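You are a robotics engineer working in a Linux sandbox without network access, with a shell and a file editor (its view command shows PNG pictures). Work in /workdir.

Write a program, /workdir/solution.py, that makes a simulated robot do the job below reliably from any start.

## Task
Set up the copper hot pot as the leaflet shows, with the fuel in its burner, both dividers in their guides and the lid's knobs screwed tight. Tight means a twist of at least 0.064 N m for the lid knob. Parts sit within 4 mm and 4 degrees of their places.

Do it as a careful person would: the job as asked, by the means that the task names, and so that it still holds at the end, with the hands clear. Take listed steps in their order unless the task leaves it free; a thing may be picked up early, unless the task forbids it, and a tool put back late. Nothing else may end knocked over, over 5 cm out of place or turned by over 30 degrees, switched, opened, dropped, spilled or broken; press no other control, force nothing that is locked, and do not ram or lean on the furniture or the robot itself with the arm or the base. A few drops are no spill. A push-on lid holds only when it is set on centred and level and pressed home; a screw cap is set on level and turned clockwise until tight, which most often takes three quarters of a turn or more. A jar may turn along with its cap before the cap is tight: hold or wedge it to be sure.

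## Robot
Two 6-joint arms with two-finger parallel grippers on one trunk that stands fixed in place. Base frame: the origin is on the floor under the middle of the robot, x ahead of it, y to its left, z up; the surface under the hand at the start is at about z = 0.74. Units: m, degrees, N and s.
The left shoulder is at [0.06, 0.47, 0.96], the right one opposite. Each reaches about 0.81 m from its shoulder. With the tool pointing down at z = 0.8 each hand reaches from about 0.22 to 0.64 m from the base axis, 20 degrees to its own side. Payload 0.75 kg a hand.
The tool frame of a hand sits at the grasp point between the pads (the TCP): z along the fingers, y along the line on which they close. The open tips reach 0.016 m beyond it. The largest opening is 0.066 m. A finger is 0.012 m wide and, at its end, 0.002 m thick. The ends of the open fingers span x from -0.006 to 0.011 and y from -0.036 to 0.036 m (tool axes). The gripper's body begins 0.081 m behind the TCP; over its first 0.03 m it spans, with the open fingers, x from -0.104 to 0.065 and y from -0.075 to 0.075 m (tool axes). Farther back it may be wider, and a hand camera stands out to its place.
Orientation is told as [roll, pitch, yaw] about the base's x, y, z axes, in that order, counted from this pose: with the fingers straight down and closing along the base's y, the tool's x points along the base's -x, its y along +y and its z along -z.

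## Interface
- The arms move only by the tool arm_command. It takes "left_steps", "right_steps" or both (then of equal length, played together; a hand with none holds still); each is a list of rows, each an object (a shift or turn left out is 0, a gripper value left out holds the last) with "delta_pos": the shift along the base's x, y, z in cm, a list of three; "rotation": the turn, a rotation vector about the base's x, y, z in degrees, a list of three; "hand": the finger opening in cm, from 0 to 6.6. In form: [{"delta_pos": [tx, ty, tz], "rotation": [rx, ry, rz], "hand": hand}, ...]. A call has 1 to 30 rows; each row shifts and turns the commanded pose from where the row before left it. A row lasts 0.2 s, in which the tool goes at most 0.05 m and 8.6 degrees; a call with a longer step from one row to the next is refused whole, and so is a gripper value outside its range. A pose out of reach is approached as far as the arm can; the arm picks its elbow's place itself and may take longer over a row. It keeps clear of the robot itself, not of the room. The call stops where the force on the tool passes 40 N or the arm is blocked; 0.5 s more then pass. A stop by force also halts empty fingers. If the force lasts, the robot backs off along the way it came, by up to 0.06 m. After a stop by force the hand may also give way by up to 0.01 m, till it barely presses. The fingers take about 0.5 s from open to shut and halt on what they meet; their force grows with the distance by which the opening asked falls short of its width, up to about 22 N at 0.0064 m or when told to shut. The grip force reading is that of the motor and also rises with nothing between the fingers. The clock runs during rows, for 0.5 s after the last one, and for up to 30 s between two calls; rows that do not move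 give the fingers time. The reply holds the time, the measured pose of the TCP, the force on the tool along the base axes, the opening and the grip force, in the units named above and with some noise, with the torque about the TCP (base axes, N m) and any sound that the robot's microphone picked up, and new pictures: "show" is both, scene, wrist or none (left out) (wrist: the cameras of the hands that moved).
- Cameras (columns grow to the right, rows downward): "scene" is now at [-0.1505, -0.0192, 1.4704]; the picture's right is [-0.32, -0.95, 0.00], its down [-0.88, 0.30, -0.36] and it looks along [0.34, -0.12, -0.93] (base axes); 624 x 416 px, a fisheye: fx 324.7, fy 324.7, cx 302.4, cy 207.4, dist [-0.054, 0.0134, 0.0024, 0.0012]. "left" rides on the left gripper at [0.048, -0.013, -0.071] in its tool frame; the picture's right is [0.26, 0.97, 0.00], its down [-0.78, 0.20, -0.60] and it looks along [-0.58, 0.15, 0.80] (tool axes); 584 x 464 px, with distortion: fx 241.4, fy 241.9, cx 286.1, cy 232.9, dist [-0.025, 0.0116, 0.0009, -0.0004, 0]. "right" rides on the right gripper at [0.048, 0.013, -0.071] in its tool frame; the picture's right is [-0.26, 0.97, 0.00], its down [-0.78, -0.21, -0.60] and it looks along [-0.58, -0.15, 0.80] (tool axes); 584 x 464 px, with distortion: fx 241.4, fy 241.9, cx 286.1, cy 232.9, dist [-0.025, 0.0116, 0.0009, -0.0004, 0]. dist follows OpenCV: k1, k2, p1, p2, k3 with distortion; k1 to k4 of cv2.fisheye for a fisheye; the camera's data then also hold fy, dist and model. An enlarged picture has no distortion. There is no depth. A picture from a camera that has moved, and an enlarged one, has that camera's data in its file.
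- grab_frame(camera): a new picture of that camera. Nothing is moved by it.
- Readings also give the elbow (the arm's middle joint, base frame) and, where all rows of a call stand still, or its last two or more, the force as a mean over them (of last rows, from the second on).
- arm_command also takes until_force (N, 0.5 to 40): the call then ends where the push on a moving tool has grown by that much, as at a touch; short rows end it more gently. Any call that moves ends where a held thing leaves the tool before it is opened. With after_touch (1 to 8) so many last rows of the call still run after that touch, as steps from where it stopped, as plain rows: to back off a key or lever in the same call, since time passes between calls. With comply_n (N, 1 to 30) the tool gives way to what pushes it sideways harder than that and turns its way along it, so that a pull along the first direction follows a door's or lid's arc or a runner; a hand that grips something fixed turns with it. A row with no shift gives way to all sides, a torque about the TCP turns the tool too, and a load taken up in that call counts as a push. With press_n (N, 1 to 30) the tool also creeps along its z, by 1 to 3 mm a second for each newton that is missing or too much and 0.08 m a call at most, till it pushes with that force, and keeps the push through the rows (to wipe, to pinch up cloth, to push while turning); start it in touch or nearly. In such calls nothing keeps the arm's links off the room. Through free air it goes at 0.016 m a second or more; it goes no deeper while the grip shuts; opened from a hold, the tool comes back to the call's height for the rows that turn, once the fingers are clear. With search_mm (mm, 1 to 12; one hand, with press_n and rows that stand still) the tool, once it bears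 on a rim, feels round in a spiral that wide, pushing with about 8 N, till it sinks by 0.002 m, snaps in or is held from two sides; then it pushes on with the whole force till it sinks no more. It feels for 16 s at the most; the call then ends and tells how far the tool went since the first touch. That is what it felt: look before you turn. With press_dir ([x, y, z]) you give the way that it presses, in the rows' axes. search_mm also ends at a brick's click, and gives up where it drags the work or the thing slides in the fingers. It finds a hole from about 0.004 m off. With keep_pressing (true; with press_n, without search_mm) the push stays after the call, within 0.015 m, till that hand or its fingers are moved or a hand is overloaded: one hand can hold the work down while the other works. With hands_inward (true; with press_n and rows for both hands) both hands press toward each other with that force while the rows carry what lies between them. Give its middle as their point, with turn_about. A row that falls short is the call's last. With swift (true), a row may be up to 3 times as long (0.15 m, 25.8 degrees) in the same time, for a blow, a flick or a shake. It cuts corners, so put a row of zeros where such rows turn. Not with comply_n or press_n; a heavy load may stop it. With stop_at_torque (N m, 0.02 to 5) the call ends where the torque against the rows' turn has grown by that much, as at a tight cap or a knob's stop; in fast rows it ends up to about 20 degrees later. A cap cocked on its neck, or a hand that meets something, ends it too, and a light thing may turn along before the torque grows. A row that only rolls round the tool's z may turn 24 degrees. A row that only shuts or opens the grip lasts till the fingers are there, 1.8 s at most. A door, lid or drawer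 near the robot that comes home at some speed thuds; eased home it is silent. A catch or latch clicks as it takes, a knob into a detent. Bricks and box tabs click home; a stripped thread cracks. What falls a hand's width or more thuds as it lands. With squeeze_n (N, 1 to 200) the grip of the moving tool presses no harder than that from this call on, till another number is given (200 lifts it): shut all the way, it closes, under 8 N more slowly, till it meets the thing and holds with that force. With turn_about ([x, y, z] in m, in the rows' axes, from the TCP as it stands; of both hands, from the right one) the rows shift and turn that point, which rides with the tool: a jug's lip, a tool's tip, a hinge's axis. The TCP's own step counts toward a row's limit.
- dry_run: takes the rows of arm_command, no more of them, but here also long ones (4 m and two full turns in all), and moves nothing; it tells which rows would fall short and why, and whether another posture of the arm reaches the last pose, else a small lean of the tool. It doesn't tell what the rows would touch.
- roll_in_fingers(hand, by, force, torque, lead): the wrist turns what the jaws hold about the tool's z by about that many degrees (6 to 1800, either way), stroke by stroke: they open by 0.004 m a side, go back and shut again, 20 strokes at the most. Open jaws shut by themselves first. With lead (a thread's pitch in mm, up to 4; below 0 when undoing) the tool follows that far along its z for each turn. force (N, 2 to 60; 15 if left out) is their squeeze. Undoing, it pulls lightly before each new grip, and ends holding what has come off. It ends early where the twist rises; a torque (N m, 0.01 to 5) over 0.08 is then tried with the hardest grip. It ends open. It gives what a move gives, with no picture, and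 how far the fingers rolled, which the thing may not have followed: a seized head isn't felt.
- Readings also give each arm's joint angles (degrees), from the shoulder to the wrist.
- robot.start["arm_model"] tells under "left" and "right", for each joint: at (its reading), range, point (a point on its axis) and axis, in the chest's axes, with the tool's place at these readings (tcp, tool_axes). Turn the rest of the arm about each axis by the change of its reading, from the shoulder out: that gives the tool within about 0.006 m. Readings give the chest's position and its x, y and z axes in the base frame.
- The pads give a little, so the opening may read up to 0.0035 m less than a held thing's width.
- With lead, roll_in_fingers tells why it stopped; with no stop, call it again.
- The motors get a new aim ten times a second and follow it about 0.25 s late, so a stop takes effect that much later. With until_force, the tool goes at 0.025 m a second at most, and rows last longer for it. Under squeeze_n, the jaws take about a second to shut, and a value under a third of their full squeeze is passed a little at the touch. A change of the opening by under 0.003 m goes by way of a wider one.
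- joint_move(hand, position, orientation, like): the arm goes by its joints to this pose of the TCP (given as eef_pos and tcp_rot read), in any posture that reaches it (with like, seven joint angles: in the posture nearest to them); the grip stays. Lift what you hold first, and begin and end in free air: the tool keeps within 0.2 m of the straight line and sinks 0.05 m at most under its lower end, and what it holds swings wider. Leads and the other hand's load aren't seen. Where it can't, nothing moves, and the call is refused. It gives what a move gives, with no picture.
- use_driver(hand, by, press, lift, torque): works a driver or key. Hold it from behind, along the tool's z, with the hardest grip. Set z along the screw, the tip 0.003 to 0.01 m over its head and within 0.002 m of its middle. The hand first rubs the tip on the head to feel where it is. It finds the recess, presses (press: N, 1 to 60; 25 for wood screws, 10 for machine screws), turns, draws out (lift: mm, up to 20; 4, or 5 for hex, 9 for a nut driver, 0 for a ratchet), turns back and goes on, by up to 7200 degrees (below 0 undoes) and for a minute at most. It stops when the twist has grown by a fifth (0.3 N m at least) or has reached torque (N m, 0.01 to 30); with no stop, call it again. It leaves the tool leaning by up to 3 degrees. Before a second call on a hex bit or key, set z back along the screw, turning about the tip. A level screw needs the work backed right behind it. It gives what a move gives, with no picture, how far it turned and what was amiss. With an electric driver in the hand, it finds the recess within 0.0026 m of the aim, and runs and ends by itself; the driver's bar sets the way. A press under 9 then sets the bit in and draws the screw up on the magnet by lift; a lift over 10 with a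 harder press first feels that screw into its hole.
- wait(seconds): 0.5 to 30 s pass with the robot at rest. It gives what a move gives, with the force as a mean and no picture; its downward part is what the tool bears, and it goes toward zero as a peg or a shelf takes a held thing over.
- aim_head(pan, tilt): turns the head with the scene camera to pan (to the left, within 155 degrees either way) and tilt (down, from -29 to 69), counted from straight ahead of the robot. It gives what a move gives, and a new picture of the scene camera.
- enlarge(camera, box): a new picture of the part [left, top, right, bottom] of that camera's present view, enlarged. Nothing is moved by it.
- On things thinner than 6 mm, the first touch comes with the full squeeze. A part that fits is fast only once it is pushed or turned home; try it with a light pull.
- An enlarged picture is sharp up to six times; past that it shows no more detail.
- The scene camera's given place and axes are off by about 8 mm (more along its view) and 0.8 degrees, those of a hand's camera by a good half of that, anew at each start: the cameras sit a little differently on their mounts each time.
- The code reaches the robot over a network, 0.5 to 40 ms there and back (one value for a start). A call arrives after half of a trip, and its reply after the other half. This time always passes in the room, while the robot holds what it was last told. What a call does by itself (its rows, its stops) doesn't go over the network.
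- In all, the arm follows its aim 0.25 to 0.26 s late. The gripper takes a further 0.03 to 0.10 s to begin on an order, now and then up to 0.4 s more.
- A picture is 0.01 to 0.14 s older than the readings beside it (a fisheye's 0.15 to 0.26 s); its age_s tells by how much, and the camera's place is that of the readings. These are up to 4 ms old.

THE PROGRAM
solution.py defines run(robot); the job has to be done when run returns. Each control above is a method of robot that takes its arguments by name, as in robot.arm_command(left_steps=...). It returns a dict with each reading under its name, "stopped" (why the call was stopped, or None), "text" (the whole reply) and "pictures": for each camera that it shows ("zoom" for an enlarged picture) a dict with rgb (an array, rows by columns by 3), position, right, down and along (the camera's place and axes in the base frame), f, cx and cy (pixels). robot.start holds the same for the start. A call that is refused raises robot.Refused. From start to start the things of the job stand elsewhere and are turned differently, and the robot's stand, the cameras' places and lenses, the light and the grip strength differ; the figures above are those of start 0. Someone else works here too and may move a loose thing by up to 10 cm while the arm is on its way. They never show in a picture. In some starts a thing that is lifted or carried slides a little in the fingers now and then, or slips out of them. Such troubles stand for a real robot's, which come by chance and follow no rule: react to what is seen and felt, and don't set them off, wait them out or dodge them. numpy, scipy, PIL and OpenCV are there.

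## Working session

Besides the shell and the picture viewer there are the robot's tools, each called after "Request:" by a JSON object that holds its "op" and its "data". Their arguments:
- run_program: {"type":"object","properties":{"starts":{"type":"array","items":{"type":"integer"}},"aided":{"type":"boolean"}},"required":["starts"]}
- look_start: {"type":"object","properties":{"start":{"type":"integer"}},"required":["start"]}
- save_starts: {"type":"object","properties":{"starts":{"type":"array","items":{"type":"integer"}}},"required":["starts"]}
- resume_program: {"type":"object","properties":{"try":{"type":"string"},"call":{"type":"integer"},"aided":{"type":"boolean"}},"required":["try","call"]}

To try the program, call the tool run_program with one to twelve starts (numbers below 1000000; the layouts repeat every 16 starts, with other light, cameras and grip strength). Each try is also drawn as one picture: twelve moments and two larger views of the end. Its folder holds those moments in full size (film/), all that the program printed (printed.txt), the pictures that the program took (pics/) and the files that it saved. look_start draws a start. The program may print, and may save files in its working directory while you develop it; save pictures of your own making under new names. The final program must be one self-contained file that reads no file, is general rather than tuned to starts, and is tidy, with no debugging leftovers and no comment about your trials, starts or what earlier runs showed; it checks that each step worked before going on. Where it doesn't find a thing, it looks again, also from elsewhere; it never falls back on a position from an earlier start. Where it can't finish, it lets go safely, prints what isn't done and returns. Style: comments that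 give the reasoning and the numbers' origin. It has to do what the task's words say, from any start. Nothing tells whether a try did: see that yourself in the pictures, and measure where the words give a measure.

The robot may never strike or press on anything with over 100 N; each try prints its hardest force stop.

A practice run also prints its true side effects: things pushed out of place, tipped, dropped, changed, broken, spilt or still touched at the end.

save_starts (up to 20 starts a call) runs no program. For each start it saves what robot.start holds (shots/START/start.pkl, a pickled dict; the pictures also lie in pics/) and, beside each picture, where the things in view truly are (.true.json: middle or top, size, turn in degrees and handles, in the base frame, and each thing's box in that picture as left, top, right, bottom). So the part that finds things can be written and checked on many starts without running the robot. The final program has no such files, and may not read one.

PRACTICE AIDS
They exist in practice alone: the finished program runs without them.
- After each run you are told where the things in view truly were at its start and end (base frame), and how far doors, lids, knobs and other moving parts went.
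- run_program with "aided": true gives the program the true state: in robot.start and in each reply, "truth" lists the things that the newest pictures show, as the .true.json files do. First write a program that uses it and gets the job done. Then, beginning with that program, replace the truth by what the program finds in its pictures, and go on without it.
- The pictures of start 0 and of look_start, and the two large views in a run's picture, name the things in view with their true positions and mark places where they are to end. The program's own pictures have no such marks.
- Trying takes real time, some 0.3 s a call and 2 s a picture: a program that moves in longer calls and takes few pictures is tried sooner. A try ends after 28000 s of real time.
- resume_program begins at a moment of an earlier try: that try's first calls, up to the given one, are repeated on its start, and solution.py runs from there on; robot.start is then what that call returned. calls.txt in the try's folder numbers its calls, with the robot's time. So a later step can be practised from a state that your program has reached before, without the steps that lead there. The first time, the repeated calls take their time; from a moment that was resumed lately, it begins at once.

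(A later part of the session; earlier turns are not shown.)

```bash
cd /workdir; ls; ls src dev; wc -l src/*.py dev/*.py
```

```text
dev
mont.py
pics
runs
shots
solution.py
src
start0
top.py
truthtab.py
dev:
__pycache__
an1.py
an2.py
ba.py
ba_cams.pkl
backproj.py
cams015.pkl
colstat.py
exp011.py
fing.py
guess.py
hough.pkl
hough.py
hough2.py
kinfit.py
lib.py
plot.py
poses007.pkl
shape_params.pkl
shapes.py
show.py
sv.py
t_find.py
t_survey.py
x0.py

src:
10_geometry.py
20_solids.py
25_parts.py
30_vision.py
35_finding.py
40_arm.py
50_table.py
   86 src/10_geometry.py
  187 src/20_solids.py
  111 src/25_parts.py
  198 src/30_vision.py
  143 src/35_finding.py
  277 src/40_arm.py
  245 src/50_table.py
   29 dev/an1.py
   13 dev/an2.py
   55 dev/ba.py
   26 dev/backproj.py
   20 dev/colstat.py
   54 dev/exp011.py
   61 dev/fing.py
   31 dev/guess.py
   25 dev/hough.py
   16 dev/hough2.py
   32 dev/kinfit.py
   16 dev/lib.py
   27 dev/plot.py
   50 dev/shapes.py
   12 dev/show.py
   15 dev/sv.py
   17 dev/t_find.py
   21 dev/t_survey.py
   56 dev/x0.py
 1823 total
```

```bash
cd /workdir; cat src/10_geometry.py src/20_solids.py src/25_parts.py
```

```text
import functools

import cv2
import numpy as np
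from scipy import ndimage
from scipy.spatial import ConvexHull
from scipy.spatial.transform import Rotation

MM = 1e-3
DEG = np.pi / 180
UP = np.array([0.0, 0.0, 1.0])


# ---------------------------------------------------------------- poses

def rot(vector):
    return cv2.Rodrigues(np.asarray(vector, float))[0]


def rot_y(angle):
    c, s = np.cos(angle), np.sin(angle)
    return np.array([[c, 0, s], [0, 1, 0], [-s, 0, c]])


def rot_z(angle):
    c, s = np.cos(angle), np.sin(angle)
    return np.array([[c, -s, 0], [s, c, 0], [0, 0, 1]])


def pose(position, axes=None):
    T = np.eye(4)
    T[:3, 3] = position
    if axes is not None:
        T[:3, :3] = axes
    return T


def inverse(T):
    return pose(-T[:3, 3] @ T[:3, :3], T[:3, :3].T)


def apply(T, points):
    return np.asarray(points) @ T[:3, :3].T + T[:3, 3]


def shifted(T, shift):
    return pose(T[:3, 3] + shift, T[:3, :3])


def nudged(T, twist):
    """T shifted by twist[:3] and turned about its own origin by twist[3:], in outer axes."""
    return pose(T[:3, 3] + twist[:3], rot(twist[3:]) @ T[:3, :3])


def twist_between(A, B):
    """The twist that nudges A onto B."""
    turn = Rotation.from_matrix(B[:3, :3] @ A[:3, :3].T).as_rotvec()
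    return np.concatenate([B[:3, 3] - A[:3, 3], turn])


def yaw_of(T):
    return np.arctan2(T[1, 0] - T[0, 1], T[0, 0] + T[1, 1])


def tilt_of(T):
    return np.arccos(np.clip(T[2, 2], -1, 1))


def wrapped(angle, period=2 * np.pi):
    return (angle + period / 2) % period - period / 2


def length(vectors):
    return np.linalg.norm(vectors, axis=-1)


def unit(vectors):
    return vectors / (length(vectors)[..., None] + 1e-12)


def aligned(T, axis, wanted, pivot=(0, 0, 0)):
    """T turned the shortest way, about its point `pivot`, so that its `axis` points along `wanted`."""
    now = T[:3, :3] @ axis
    cross = np.cross(now, wanted)
    axes = rot(unit(cross) * np.arctan2(length(cross), now @ wanted)) @ T[:3, :3]
    return pose(apply(T, pivot) - axes @ pivot, axes)


# ---------------------------------------------------------------- solids
# Each solid tells its edges as seen from an eye, which sight lines it cuts, and how far
# points are from it. Sizes are given in mm and kept in m.

GRAZE = 0.4 * MM    # a sight line that leaves a solid within this distance only starts on it


def line_points(a, b, spacing):
    count = int(min(max(length(b - a) / spacing, 2), 40))
    share = (np.arange(count)[:, None] + 0.5) / count
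    return a + share * (b - a), np.tile(unit(b - a), (count, 1))


class Lathe:
    """A solid of revolution about an upright axis through (0, y).

    profile: the corners (r, z) anticlockwise round its section. A corner marked "o" shows as a
    circle, one marked "^" only where both of its sides face the eye; at one marked "|" begins
    a side whose outline shows.
    """

    def __init__(self, *profile, y=0.0):
        self.profile = np.array([corner[:2] for corner in profile], float) * MM
        self.rings, self.creases, self.walls = (
            [i for i, corner in enumerate(profile) if mark in "".join(corner[2:])] for mark in "o^|")
        self.axis = np.array([0, y * MM, 0])

    def circle(self, r, z, count, first=0.0):
        a = first + np.arange(count) * 2 * np.pi / count
        c, s = np.cos(a), np.sin(a)
        return np.stack([r * c, r * s, z + 0 * a], 1) + self.axis, np.stack([-s, c, 0 * a], 1)

    def edges(self, eye, spacing):
        eye = eye - self.axis
        bearing, reach = np.arctan2(eye[1], eye[0]), np.hypot(eye[0], eye[1])
        for i in self.rings + self.creases:
            r, z = self.profile[i]
            points, tangents = self.circle(r, z, int(min(max(2 * np.pi * r / spacing, 12), 200)), bearing)
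            if i in self.creases:
                dr, dz = np.diff(self.profile[i - 1:i + 2], axis=0).T
                outward = np.cross(tangents, UP) @ eye - r
                facing = (outward[:, None] * dz > (eye[2] - z) * dr).all(1)
                points, tangents = points[facing], tangents[facing]
            yield points, tangents
        for i in self.walls:
            (r0, z0), (r1, z1) = self.profile[i], self.profile[i + 1]
            cosine = (r0 + (r1 - r0) * (eye[2] - z0) / (z1 - z0)) / (reach + 1e-9)
            for side in (-1, 1) if abs(cosine) < 0.95 else ():
                out = rot_z(bearing + side * np.arccos(cosine))[:, 0]
                yield line_points(self.axis + r0 * out + z0 * UP, self.axis + r1 * out + z1 * UP, spacing)

    def hides(self, points, eye):
        span = length(eye - points)[:, None]
        way, points = (eye - points) / span, points - self.axis
        r0, z0 = self.profile.T
        r1, z1 = np.roll(self.profile, -1, 0).T
        z1 = np.where(np.abs(z1 - z0) < 1e-6, z0 + 1e-6, z1)    # a flat side as a very blunt cone
        slope = (r1 - r0) / (z1 - z0)
        radius, growth = r0 + slope * (points[:, 2:] - z0), slope * way[:, 2:]
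        a = (way[:, :2] ** 2).sum(1)[:, None] - growth ** 2
        b = (way[:, :2] * points[:, :2]).sum(1)[:, None] - radius * growth
        c = (points[:, :2] ** 2).sum(1)[:, None] - radius ** 2
        hidden = np.zeros(len(points), bool)
        with np.errstate(invalid="ignore", divide="ignore"):
            root = np.sqrt(b * b - a * c)
            for t in ((-b - root) / a, (-b + root) / a):
                share = (points[:, 2:] + t * way[:, 2:] - z0) / (z1 - z0)
                hidden |= ((t > GRAZE) & (t < span) & (share >= 0) & (share <= 1)).any(1)
        return hidden

    def distance(self, points):
        r, z = length((points - self.axis)[:, :2])[:, None], points[:, 2:]
        r0, z0 = self.profile.T
        dr, dz = (np.roll(self.profile, -1, 0) - self.profile).T
        share = np.clip(((r - r0) * dr + (z - z0) * dz) / (dr * dr + dz * dz), 0, 1)
        gaps = np.hypot(r - r0 - share * dr, z - z0 - share * dz)[:, 2 * r0 + dr > 0]
        crossed = ((z0 > z) != (z0 + dz > z)) & (r < r0 + dr * (z - z0) / (dz + 1e-12))
        return gaps.min(1) * (1 - 2 * (crossed.sum(1) % 2))

    def skin(self, spacing):
        corners = np.vstack([self.profile, self.profile[:1]])
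        section = np.vstack([np.linspace(a, b, int(length(b - a) / spacing) + 1, endpoint=False)
                             for a, b in zip(corners, corners[1:])])
        return np.vstack([self.circle(r, z, int(2 * np.pi * r / spacing) + 1)[0] for r, z in section])


class Prism:
    """A convex solid between two polygons with as many corners each. `shows` names the edges
    to look for in pictures: those of the "first" or "second" polygon, or of the "sides"."""

    def __init__(self, first, second, shows=""):
        self.first, self.second = a, b = np.array(first) * MM, np.array(second) * MM
        lines = {"first": zip(a, np.roll(a, 1, 0)), "second": zip(b, np.roll(b, 1, 0)), "sides": zip(a, b)}
        self.lines = [line for name in shows.split() for line in lines[name]]
        planes = np.unique(ConvexHull(np.vstack([a, b])).equations.round(9), axis=0)
        self.normals, self.levels = planes[:, :3], -planes[:, 3]

    def edges(self, eye, spacing):
        for a, b in self.lines:
            if length(b - a) > spacing:
                yield line_points(a, b, spacing)

    def hides(self, points, eye):
        span = length(eye - points)
        rate = (eye - points) @ self.normals.T / span[:, None] + 1e-12
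        crossing = (self.levels - points @ self.normals.T) / rate
        enter = np.where(rate < 0, crossing, 0).max(1).clip(0)
        leave = np.minimum(np.where(rate > 0, crossing, 9).min(1), span)
        return leave - enter > GRAZE

    def distance(self, points):
        """Exact before a face, somewhat too small before an edge."""
        return (points @ self.normals.T - self.levels).max(1)

    def skin(self, spacing):
        ends = [np.tile(self.first.mean(0), (len(self.first), 1)), self.first,
                self.second, np.tile(self.second.mean(0), (len(self.first), 1))]
        layers = np.vstack([np.linspace(a, b, int(length(b - a).max() / spacing) + 1, endpoint=False)
                            for a, b in zip(ends, ends[1:])])
        return np.vstack([np.linspace(a, b, int(length(b - a) / spacing) + 1, endpoint=False)
                          for layer in layers for a, b in zip(layer, np.roll(layer, 1, 0))])


def block(z0, z1, lower, upper=None, shows=""):
    """A prism with a rectangle (x0, x1, y0, y1) at each of two heights."""
    return Prism(*([(x0, y0, z), (x1, y0, z), (x1, y1, z), (x0, y1, z)]
                   for z, (x0, x1, y0, y1) in ((z0, lower), (z1, upper or lower))), shows)


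class Rod:
    """A thin round bar; with no radius, a plain line."""

    def __init__(self, a, b, radius=0.0):
        self.a, self.b, self.radius = np.array(a) * MM, np.array(b) * MM, radius * MM

    def edges(self, eye, spacing):
        aside = self.radius * unit(np.cross(self.b - self.a, eye - self.a)) if self.radius else 0
        for side in (-1, 1) if self.radius else (0,):
            yield line_points(self.a + side * aside, self.b + side * aside, spacing)

    def hides(self, points, eye):
        return np.zeros(len(points), bool)

    def distance(self, points):
        way = self.b - self.a
        share = np.clip((points - self.a) @ way / (way @ way), 0, 1)
        return length(points - self.a - share[:, None] * way) - self.radius

    def skin(self, spacing):
        return np.linspace(self.a, self.b, int(length(self.b - self.a) / spacing) + 2)


class Body:
    """Something with a pose, made of solids."""

    def __init__(self, T, solids=(), middle=(0, 0, 0), span=0.0):
        self.T, self.solids = T, solids
        self.middle, self.span = np.array(middle, float), span    # a ball that holds it all

    @property
    def at(self):
        return self.T[:3, 3]

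    @property
    def centre(self):
        return apply(self.T, self.middle)

    def hides(self, points, eye):
        hidden = np.zeros(len(points), bool)
        ahead = self.centre - eye
        near = ahead @ ahead - (unit(points - eye) @ ahead) ** 2 < self.span ** 2
        if near.any():
            back = inverse(self.T)
            points, eye = apply(back, points[near]), apply(back, eye)
            hidden[near] = np.any([solid.hides(points, eye) for solid in self.solids], 0)
        return hidden

    def distance(self, points, limit):
        """How far each point is from the body, but `limit` at the most."""
        gaps = np.full(len(points), limit)
        near = length(points - self.centre) < self.span + limit
        if near.any():
            points = apply(inverse(self.T), points[near])
            gaps[near] = np.min([solid.distance(points) for solid in self.solids], 0).clip(max=limit)
        return gaps


# ---------------------------------------------------------------- the things of the job
# Shapes in mm, measured from close-up pictures; z counts from each part's foot.

TABLE = 0.74            # the map is laid so that the table top has this height
TRAY_FLOOR = 5 * MM


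class Kind:
    """A sort of part.

    grip: where the fingertips go, closing along the part's y; width: the opening that holds it;
    seat: its foot's place on the part `on`; depth: how far it slides in to get there;
    clear: the height over the seat from which it can leave sideways, if that is more;
    is_round: turning it about its axis changes nothing; weight: in N, where the arm feels it.
    """

    def __init__(self, name, colour, solids, grip=(0, 0, 0), width=0, on=None, seat=(0, 0, 0), depth=0,
                 clear=0, is_round=True, weight=0.0):
        self.name, self.colour, self.solids, self.on = name, colour, solids, on
        self.grip, self.width = np.array(grip) * MM, width * MM
        self.seat, self.depth, self.clear = np.array(seat) * MM, depth * MM, max(clear, depth) * MM
        self.is_round, self.weight = is_round, weight
        self.skin = np.vstack([solid.skin(9 * MM) for solid in solids])
        self.height, self.radius = self.skin[:, 2].max(), length(self.skin[:, :2]).max()
        self.middle = self.height / 2 * UP
        self.span = length(self.skin - self.middle).max() + 3 * MM


def pot_fittings():
    """Both handles, and the rounded tops of the ribs that guide the dividers."""
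    for s in (-1, 1):
        yield Rod((99 * s, -10, 45), (99 * s, 10, 45), 2.9)
        for t in (-1, 1):
            yield Rod((81 * s, 17 * t, 45), (92 * s, 17 * t, 45), 2.9)
            yield Rod((26.5 * s, 4 * t, 49.8), (32 * s, 4 * t, 49.8), 1.1)
            yield Rod((71 * s, 4 * t, 49.8), (76.5 * s, 4 * t, 49.8), 1.1)


BASE = Kind("base", "brass", [Lathe(
    (0, 0), (80, 0), (80, 6, "o"), (60.5, 6, "o"), (60.5, 14, "^"), (59, 14, "^"), (56, 11), (56, 6, "o"),
    (31.5, 6, "o"), (31.5, 14, "^"), (30, 14, "^"), (27, 11), (27, 6, "o"), (0, 6))],
    grip=(0, 58.2, 7), width=3.5)
CUP = Kind("burner cup", "steel", [Lathe(
    (0, 0), (24.5, 0), (26, 1.5, "o|"), (26, 28, "o"), (23.3, 28, "o"), (22.5, 27), (22.5, 5, "o"), (0, 5))],
    grip=(0, 0, 16), width=51, on=BASE, seat=(0, 0, 6), depth=8)
FUEL = Kind("fuel tablet", "pink", [Lathe(
    (0, 0), (18.5, 0), (20, 1.5, "o|"), (20, 18.5, "o"), (18.5, 20), (0, 20))],
    grip=(0, 0, 13), width=38.5, on=CUP, seat=(0, 0, 5), depth=23)
RING = Kind("flame ring", "steel", [Lathe(
    (28.5, 0), (30, 0, "o|"), (30, 10, "o"), (16.5, 10, "o|"), (16.5, 22, "^"), (13, 22, "o"), (13, 7, "o"),
    (27, 7, "o"), (27, 1.5))],
    grip=(0, 0, 13.5), width=32, on=CUP, seat=(0, 0, 21), depth=7)
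STAND = Kind("pot stand", "brass", [Lathe((52, 0, "o"), (55, 0, "o|"), (55, 66, "o"), (52.2, 66, "o"))],
             grip=(0, 53.5, 47), width=2.6, on=BASE, seat=(0, 0, 6), depth=8, clear=43, weight=1.0)
POT = Kind("pot", "copper", [Lathe(
    (46, 0), (48, 0, "o"), (51, 3), (51, 7, "o"), (69, 7, "o"), (75, 12, "o"), (80, 20.5, "o|"), (80, 55),
    (80.8, 57.2, "o"), (79.8, 58), (77.1, 58, "o"), (77.1, 19.5, "^"), (71, 11, "o"), (26, 11, "o|"),
    (26, 69, "|"), (21, 103), (24.6, 104.5), (24.6, 106.8, "o"), (21, 107, "|"), (21, 116.5), (19, 119),
    (17.9, 119, "o"), (23, 69), (23, 7), (46, 7)), *pot_fittings()],
    grip=(0, 0, 95), width=48.5, on=STAND, seat=(0, 0, 59), depth=7, is_round=False, weight=5.0)
DIVIDER = Kind("divider", "steel", [Prism(*(
    [(-16.5, y, 0), (16.5, y, 0), (24.4, y, 9), (24.4, y, 39.6), (-24.4, y, 39.6), (-24.4, y, 9)]
    for y in (-1.75, 1.75)), shows="first second")],
    grip=(0, 0, 27), width=3, on=POT, seat=(51.5, 0, 11), depth=40, clear=47, is_round=False)
LID = Kind("lid", "copper", [Lathe(
    (71, 0), (74, 0, "o"), (76, 2), (76, 6), (82, 6), (82, 8.3, "o"), (73, 16.1, "o"), (30, 16.1, "o|"),
    (30, 30, "o"), (27, 30, "o"), (27, 14.8, "o"), (29, 13), (71, 13))]
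    + [Lathe((0, 16), (2.5, 16.5, "|"), (2.5, 24, "o"), (1.8, 26), (0, 27), y=y) for y in (-56.7, 56.7)],
    grip=(0, 0, 19.5), width=59.5, on=POT, seat=(0, 0, 52), depth=6, clear=67,
    is_round=False, weight=3.2)
KNOB = Kind("lid knob", "black", [Lathe(
    (3, 0, "o"), (8.9, 0, "o|"), (8.9, 11), (12.2, 14.2, "o|"), (12.2, 24, "o"), (10, 26.6), (0, 26.6),
    (0, 12), (3, 12))],
    grip=(0, 0, 15), width=23.5, on=LID, seat=(0, 56.7, 16), depth=11)
PIPE = Kind("chimney pipe", "copper", [Lathe(
    (23.5, 0), (25, 0, "o|"), (25, 50, "o"), (22.6, 50, "o"), (22, 49), (22, 1.5))],
    grip=(0, 0, 32), width=49, on=POT, seat=(0, 0, 107), depth=12)
CAP = Kind("chimney cap", "brass", [Lathe(
    (0, 0), (19, 0, "o"), (21, 2, "|"), (21, 7), (26, 7), (26, 9.5, "o"), (7, 13.5, "o|"), (7, 26, "o"),
    (5, 28), (0, 28))],
    grip=(0, 0, 16.5), width=12.5, on=PIPE, seat=(0, 0, 43), depth=7)
LEAFLET_ORDER = (BASE, CUP, FUEL, RING, STAND, POT, DIVIDER, DIVIDER, LID, KNOB, KNOB, PIPE, CAP)


def tray_rim():
    for s in (-1, 1):
        yield block(0, 11, (163 * s, 167 * s, -154, 154))
        yield block(0, 11, (-167, 167, 150 * s, 154 * s))
        yield Rod((167.7 * s, -145, 11.5), (167.7 * s, 145, 11.5))
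        yield Rod((-158, 154.7 * s, 11.5), (158, 154.7 * s, 11.5))


TRAY_HALF = np.array([168, 155]) * MM
TRAY = Kind("tray", "green", [block(0, 4.5, (-166, 166, -153, 153)), *tray_rim()], is_round=False)
RACK = Kind("divider rack", "wood", [block(0, 12, (-35, 35, -45, 45), shows="second")], is_round=False)
RACK_SLOTS = [pose([x * MM, 0, 0], rot_z(90 * DEG)) for x in (-28, 28)]
LEAFLET = Kind("leaflet", "paper", [
    block(0, 265, (0, 193, -209, 209), (187, 193, -209, 209)), Rod((-1, -210, 3), (-1, 210, 3)),
    Rod((-1, -210, 3), (92, -210, 134)), Rod((-1, 210, 3), (92, 210, 134))], is_round=False)
PLATE = Body(np.eye(4), [block(805, 835, (-300, 178, -620, 620))], span=9)    # that the arms stand on


class Part(Body):
    def __init__(self, kind, T):
        super().__init__(T, kind.solids, kind.middle, kind.span)
        self.kind = kind
        self.anchor = T       # where it was last measured with care; later fits start from this
        self.seated = False   # it is in its place in the hot pot
        self.lost = False
```

```bash
cd /workdir; cat src/30_vision.py src/35_finding.py
```

```text
# ---------------------------------------------------------------- pictures and edge fitting

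def told_pose(picture):
    """The camera's pose as the robot tells it."""
    axes = np.stack([picture["right"], picture["down"], picture["along"]], 1)
    u, _, v = np.linalg.svd(axes)
    return pose(picture["position"], u @ v)


def sample(image, pixels, how=cv2.INTER_LINEAR):
    """The image's values at an array of (column, row) places."""
    flat = np.asarray(pixels, np.float32).reshape(-1, 2)
    grid = np.pad(flat, ((0, 1024 - len(flat) % 1024), (0, 0))).reshape(-1, 1024, 2)
    values = cv2.remap(image, grid, None, how, borderMode=cv2.BORDER_REPLICATE)
    values = values.reshape((-1,) + image.shape[2:])[:len(flat)]
    return values.reshape(np.shape(pixels)[:-1] + image.shape[2:])


class View:
    """A picture, taken by a camera that sits at `mount` on the body `carrier`."""

    def __init__(self, picture, carrier, mount):
        self.picture, self.carrier, self.mount = picture, carrier, mount
        self.focal = np.array([picture["f"], picture.get("fy", picture["f"])])
        self.centre = np.array([picture["cx"], picture["cy"]]) - 0.5    # told from the pixels' corners
        self.size = np.array(picture["rgb"].shape[1::-1])
        self.image = cv2.GaussianBlur(picture["rgb"].astype(np.float32), (0, 0), 0.7)
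        dx = cv2.Sobel(self.image, cv2.CV_32F, 1, 0, scale=1 / 8)
        dy = cv2.Sobel(self.image, cv2.CV_32F, 0, 1, scale=1 / 8)
        xx, yy, xy = (dx * dx).sum(2), (dy * dy).sum(2), (dx * dy).sum(2)
        self.grain = max(float(np.sqrt(np.median(xx + yy))), 0.6)
        # The direction of the local edge as a doubled angle, faded out where it is near the grain.
        # Shiny metal shows either side of an edge as the brighter one, so the sign is dropped.
        self.grooves = np.dstack([xx - yy, 2 * xy]) / (xx + yy + (2.5 * self.grain) ** 2)[..., None]

    @property
    def T(self):
        return self.carrier.T @ self.mount

    def pixels_of(self, local):
        """Pixels of points given in the camera's own axes."""
        flat = local[..., :2] / np.maximum(local[..., 2:], 1e-3)
        square = (flat ** 2).sum(-1, keepdims=True)
        k = self.picture.get("dist")
        if self.picture.get("model") == "fisheye":
            radius = np.sqrt(square) + 1e-12
            a = np.arctan(radius)
            flat = flat * a * np.polyval([k[3], k[2], k[1], k[0], 1], a * a) / radius
        elif k is not None:
            skew = np.array([k[3], k[2]])
            bulge = np.polyval([k[4], k[1], k[0], 1], square) + 2 * (flat @ skew)[..., None]
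            flat = flat * bulge + skew * square
        return self.centre + self.focal * flat

    def project(self, points):
        return self.pixels_of(apply(inverse(self.T), points))

    def shows(self, pixels, border=3):
        return ((pixels > border) & (pixels < self.size - 1 - border)).all(-1)


class Outline:
    """The edge points of a body that a view should show, `gap` pixels apart."""

    def __init__(self, view, body, others=(), gap=5.0, border=3):
        self.view, self.body = view, body
        eye = view.T[:3, 3]
        own_eye = apply(inverse(body.T), eye)
        self.pixel = max(length(own_eye - body.middle), 0.06) / view.focal[0]    # m a pixel
        curves = [c for solid in body.solids for c in solid.edges(own_eye, gap * self.pixel)]
        points, tangents = (np.concatenate(c) for c in zip(*curves))
        curve = np.repeat(np.arange(len(curves)), [len(c[0]) for c in curves])
        world = apply(body.T, points)
        pixels = view.project(world)
        along = view.project(apply(body.T, points + self.pixel * tangents)) - pixels
        keep = view.shows(pixels, border) & (length(along) > 0.15)
        for other in [body] + [b for b in others if b is not body]:
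            if keep.any():
                keep[keep] = ~other.hides(world[keep], eye)
        self.keep = keep
        self.points, self.pixels, self.curve = points[keep], pixels[keep], curve[keep]
        self.along = unit(along[keep])
        self.normals = self.along[:, ::-1] * [1, -1]
        nx, ny = self.normals.T
        self.grooves = np.stack([nx * nx - ny * ny, 2 * nx * ny], 1).astype(np.float32)

    def __len__(self):
        return len(self.points)

    def agreement(self, pixels):
        """From -1 to 1: how well the picture's edges run like the outline's, laid at `pixels`."""
        return (sample(self.view.grooves, pixels) * self.grooves).sum(-1) * self.view.shows(pixels, 1)

    def measure(self, reach):
        """Note each edge of the picture within `reach` pixels across the outline."""
        steps = np.arange(-int(reach) - 2, int(reach) + 3)
        across = self.pixels[:, None] + steps[:, None] * self.normals[:, None]
        strips = [across + s * self.along[:, None] for s in (-1.5, 0, 1.5)]
        colours = sample(self.view.image, np.array(strips), cv2.INTER_CUBIC).mean(0)
        slope = length(colours[:, 2:] - colours[:, :-2]) / 2
        before, peak, after = slope[:, :-2], slope[:, 1:-1], slope[:, 2:]
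        bend = np.minimum(before - 2 * peak + after, -1e-6)
        self.offsets = steps[2:-2] + np.clip(0.5 * (before - after) / bend, -1, 1)
        parallel = self.agreement(across[:, 2:-2].swapaxes(0, 1)).T.clip(0) ** 2
        self.trust = ((peak > before) & (peak >= after)) * parallel
        self.contrast = np.sqrt(peak)

    def misses(self, slack):
        """For the poses as they now are: how far the likeliest edge lies from each point, the
        weight of that reading, its slope against a shift of the point, and the point itself."""
        world = apply(self.body.T, self.points)
        probes = self.view.project(world + np.vstack([np.zeros(3), 1e-5 * np.eye(3)])[:, None])
        moved = ((probes - self.pixels) * self.normals).sum(-1)
        gaps = self.offsets - moved[0][:, None]
        fit = self.trust * np.exp(-0.5 * (gaps / slack) ** 2)
        best = (np.arange(len(world)), (fit * self.contrast).argmax(1))
        return gaps[best], fit[best], (moved[1:] - moved[0]).T / 1e-5, world

    def match(self):
        """The share of the outline that lies on an edge of the picture."""
        if len(self) < 8:
            return 0.0
        slack = max(1.0, 0.4 * MM / self.pixel)
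        self.measure(2 * slack + 1)
        return float(self.misses(slack)[1].mean())


class Belief:
    """What is known of a body's pose before a fit: near T (in `parent`'s frame, if it has one),
    with these spreads in mm along and in degrees about the base's axes."""

    def __init__(self, body, shift, turn, T=None, parent=None):
        self.body, self.parent = body, parent
        if T is None:
            T = body.T if parent is None else inverse(parent.T) @ body.T
        self.T = T.copy()
        self.spread = np.concatenate([np.ones(3) * shift * MM, np.ones(3) * turn * DEG])


def fit_poses(pairs, beliefs, others=(), slacks=(3.0, 1.5, 1.0)):
    """Move the bodies named in `beliefs` (cameras' carriers too) until the outline of each
    (view, body) pair lies on its picture's edges. Returns the pose covariance of each."""
    free = list(dict.fromkeys(b.body for b in beliefs))
    cells = {body: slice(6 * i, 6 * i + 6) for i, body in enumerate(free)}
    size = 6 * len(free)
    for slack in slacks:
        outlines = [o for o in (Outline(v, b, others) for v, b in pairs) if len(o) >= 6]
        for outline in outlines:
            outline.slack = slack * max(1.0, 0.25 * MM / outline.pixel)
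            outline.measure(3 * outline.slack)
        for _ in range(5):
            normal, pull = np.zeros((size, size)), np.zeros(size)
            for outline in outlines:
                miss, weight, slope, world = outline.misses(outline.slack)
                rows = np.zeros((len(miss), size))
                for body, sign in ((outline.body, 1), (outline.view.carrier, -1)):
                    if body in cells:
                        lever = np.cross(world - body.at, slope)
                        rows[:, cells[body]] += sign * np.hstack([slope, lever])
                # Neighbouring points err alike, so each counts for less than its own scatter.
                weight = weight / (0.7 ** 2 + (0.3 * MM / outline.pixel) ** 2)
                normal += rows.T @ (rows * weight[:, None])
                pull += rows.T @ (weight * miss)
            for belief in beliefs:
                rows = np.zeros((6, size))
                rows[:, cells[belief.body]] = np.eye(6)
                wanted = belief.T if belief.parent is None else belief.parent.T @ belief.T
                if belief.parent in cells:
                    carried = np.eye(6)
                    carried[:3, 3:] = np.cross(np.eye(3), wanted[:3, 3] - belief.parent.at).T
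                    rows[:, cells[belief.parent]] = -carried
                weight = belief.spread ** -2.0
                normal += rows.T @ (rows * weight[:, None])
                pull += rows.T @ (weight * twist_between(belief.body.T, wanted))
            step = np.linalg.solve(normal, pull)
            for body in free:
                body.T = nudged(body.T, step[cells[body]])
    covariance = np.linalg.inv(normal)
    return {body: covariance[cells[body], cells[body]] for body in free}


def likely_shifts(outlines, reach, count=3):
    """The shifts in the picture, up to `reach` pixels, that lay the outlines best on its edges."""
    view, reach = outlines[0].view, int(reach)
    grooves = cv2.GaussianBlur(view.grooves, (0, 0), 1.5)
    grooves = np.pad(grooves, ((2 * reach, 2 * reach), (2 * reach, 2 * reach), (0, 0)))
    score = np.zeros((2 * reach + 1, 2 * reach + 1), np.float32)
    for outline in outlines:
        inside = view.shows(outline.pixels, 1 - reach)
        corners = np.round(outline.pixels[inside]).astype(int) + reach
        for (u, v), groove in zip(corners, outline.grooves[inside]):
            patch = grooves[v:v + 2 * reach + 1, u:u + 2 * reach + 1]
            score += patch[..., 0] * groove[0] + patch[..., 1] * groove[1]
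    rows, columns = np.nonzero(score == ndimage.maximum_filter(score, 5))
    order = np.argsort(-score[rows, columns])[:count]
    return [np.array([columns[i], rows[i]], float) - reach for i in order]


# ---------------------------------------------------------------- finding things

def overhead(views, low, high, pixel=0.7 * MM):
    """Pictures taken from one spot, redrawn as one that looks straight down on the table
    between the corners `low` and `high`. In it a thing's size does not depend on its place."""
    eye = views[0].T[:3, 3]
    rows, columns = ((np.array(high) - low) / pixel).astype(int)
    step = 8    # the mapping is smooth, so it is worked out on a coarse grid
    v, u = (np.mgrid[:rows // step + 2, :columns // step + 2] - 0.5) * step
    ground = np.dstack([high[0] - v * pixel, high[1] - u * pixel, np.full(u.shape, TABLE)])
    rgb, inset = 0, 0
    for view in views:
        pixels = cv2.resize(view.project(ground).astype(np.float32), None, fx=step, fy=step)
        pixels = pixels[step:-step, step:-step]
        inside = np.minimum(pixels, (view.size - 1).astype(np.float32) - pixels)
        inside = np.minimum(inside[..., 0], inside[..., 1])
        drawn = cv2.remap(view.picture["rgb"], pixels, None, cv2.INTER_LINEAR)
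        rgb, inset = np.where((inside > inset)[..., None], drawn, rgb), np.maximum(inside, inset)
    picture = {"rgb": rgb.astype(np.uint8), "f": (eye[2] - TABLE) / pixel,
               "cx": (high[1] - eye[1]) / pixel, "cy": (high[0] - eye[0]) / pixel}
    T = pose(eye, np.array([[0, -1, 0], [-1, 0, 0], [0, 0, -1]]))
    return View(picture, views[0].carrier, inverse(views[0].carrier.T) @ T)


def materials(view):
    """For each material, how much each pixel looks like it (0 to 1).

    Colours are taken as log ratios against the grey table, which cancels the light's cast;
    the figures are the medians measured on the parts.
    """
    red, green, blue = np.log(view.image + 4).transpose(2, 0, 1)
    warm, yellow, light = red - green, green - blue, np.maximum(red, green)
    grey = (np.abs(warm - 0.08) < 0.2) & (np.abs(yellow - 0.15) < 0.25) & (light > np.median(light) - 0.4)
    warm, yellow, light = (c - np.median(c[grey] if grey.any() else c) for c in (warm, yellow, light))

    def within(value, low, high, fade=0.06):
        return np.clip(np.minimum(value - low, high - value) / fade + 0.5, 0, 1)

    return {"green": within(warm, -0.9, -0.22) * within(yellow, -0.1, 0.32),
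            "brass": within(warm, -0.25, 0.42) * within(yellow, 0.6, 3),
            "copper": within(warm, 0.12, 2) * within(yellow - warm, -0.6, 0.45) * within(yellow, 0.27, 2),
            "wood": within(warm, 0.12, 0.38) * within(yellow, 0.25, 0.58),
            "pink": within(warm, 0.15, 2) * within(yellow, -2, -0.05),
            "steel": within(warm, -0.45, 0.15) * within(yellow + 0.3 * warm, -0.12, 0.12) * within(light, -0.8, 3),
            "black": within(light, -9, -0.5, 0.2) * within(yellow, -0.15, 0.35),
            "paper": within(warm, -0.1, 0.15) * within(yellow, -0.1, 0.2) * within(light, 0.2, 3, 0.2),
            "marble": within(warm, -0.08, 0.08) * within(yellow, -0.09, 0.09) * within(light, -0.75, 3)}


def resting(kind, axes, place):
    """The pose of a part with these axes whose middle is over `place` and that rests on its height."""
    T = pose(place - axes @ kind.middle, axes)
    T[2, 3] = place[2] - (kind.skin @ axes[2]).min()
    return T


def overlap(a, b):
    """How deep one part's pose reaches into the other's; they are taken as filled up."""
    if length(a.centre - b.centre) > a.span + b.span:
        return 0.0
    depths = []
    for one, other in ((a, b), (b, a)):
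        points = apply(inverse(other.T) @ one.T, np.vstack([one.kind.skin, one.middle]))
        radius = other.kind.solids[0].profile[:, 0].max() if isinstance(other.solids[0], Lathe) else 0
        depths.append(np.minimum(radius - length(points[:, :2]),
                                 other.kind.height / 2 - np.abs(points[:, 2] - other.kind.height / 2)).max())
    return max(depths)


class Finder:
    """Searches an overhead view for things."""

    def __init__(self, view):
        self.view, self.materials, self.blurred = view, materials(view), {}
        self.pixel = (view.T[2, 3] - TABLE) / view.focal[0]

    def ground(self, pixels):
        """The points of the table top that these pixels show."""
        eye = self.view.T[:3, 3]
        rays = np.c_[(pixels - self.view.centre) / self.view.focal, np.ones(len(pixels))] @ self.view.T[:3, :3].T
        return eye + rays * (TABLE - eye[2]) / rays[:, 2:]

    def surface(self, part, others=(), count=60):
        points = apply(part.T, part.kind.skin[::len(part.kind.skin) // (3 * count) + 1])
        for body in [part] + [b for b in others if b is not part]:
            points = points[~body.hides(points, self.view.T[:3, 3])]
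        return points

    def colour_share(self, part, others=()):
        pixels = self.view.project(self.surface(part, others))
        return float(sample(self.materials[part.kind.colour], pixels).mean()) if len(pixels) > 4 else 0.0

    def slid(self, points, shifts):
        pixels = self.view.project(points + np.vstack([np.zeros(3), MM * np.eye(3)[:2]])[:, None])
        return pixels[0] + np.tensordot(shifts[:, :2] / MM, pixels[1:] - pixels[0], 1)

    def guesses(self, kind, turns, cells, cell, step=2 * MM, count=6):
        """The likeliest poses: slide the outline and the colour over each cell, in each turn."""
        if step not in self.blurred:
            self.blurred[step] = cv2.GaussianBlur(self.view.grooves, (0, 0), 0.4 * step / self.pixel)
        line = np.arange(-cell / 2, cell / 2, step)
        shifts = np.array([(x, y, 0) for x in line for y in line])
        colour, found = self.materials[kind.colour], []
        for place in cells:
            under = place + kind.skin[::len(kind.skin) // 12] * [1, 1, 0.5]
            if sample(colour, self.slid(under, shifts[::7])).mean(1).max() < 0.2:
                continue
            for axes in turns:
                part = Part(kind, resting(kind, axes, place))
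                gap = max(3, 0.15 * kind.radius / self.pixel)
                outline = Outline(self.view, part, gap=gap, border=-cell / self.pixel)
                if len(outline) < 8:
                    continue
                edges = sample(self.blurred[step], self.slid(apply(part.T, outline.points), shifts))
                score = (edges.reshape(len(shifts), -1) @ outline.grooves.ravel() / len(outline)
                         * sample(colour, self.slid(self.surface(part, count=25), shifts)).mean(1))
                found.append((score.max(), shifted(part.T, shifts[score.argmax()])))
        found.sort(key=lambda entry: -entry[0])
        return [Part(kind, T) for _, T in found[:count]]

    def turn_to_fit(self, part):
        """Find the turn of the pot by its handles and guides, or of the lid by its studs."""
        shell = Body(part.T, part.solids[:1], part.middle, part.span)

        def score(T):
            outline = Outline(self.view, Body(T, part.solids[1:]), [shell], gap=2)
            if not len(outline):
                return 0.0
            plain = sample(self.materials["copper"], outline.pixels)
            return outline.agreement(outline.pixels) @ (1.3 - plain)

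        part.T = max((part.T @ pose(0, rot_z(a)) for a in np.arange(0, np.pi, DEG)), key=score)

    def refine(self, part, others, slacks=(4, 2.5, 1.5), tilt=1.5, colour=True):
        """Fit a guess to the picture; tells how well it fits then, from 0 to 1."""
        pairs = [(self.view, part)]
        fit_poses(pairs, [Belief(part, np.array([8, 8, tilt]), np.array([tilt, tilt, 5]))], others, slacks)
        outline = Outline(self.view, part, others, gap=3)
        seen = len(outline) / max(len(Outline(self.view, part, gap=3, border=-999)), 1)
        share = self.colour_share(part, others) if colour else 1
        return outline.match() * min(1, share / 0.6) * min(1, 0.4 + 1.5 * seen)
```

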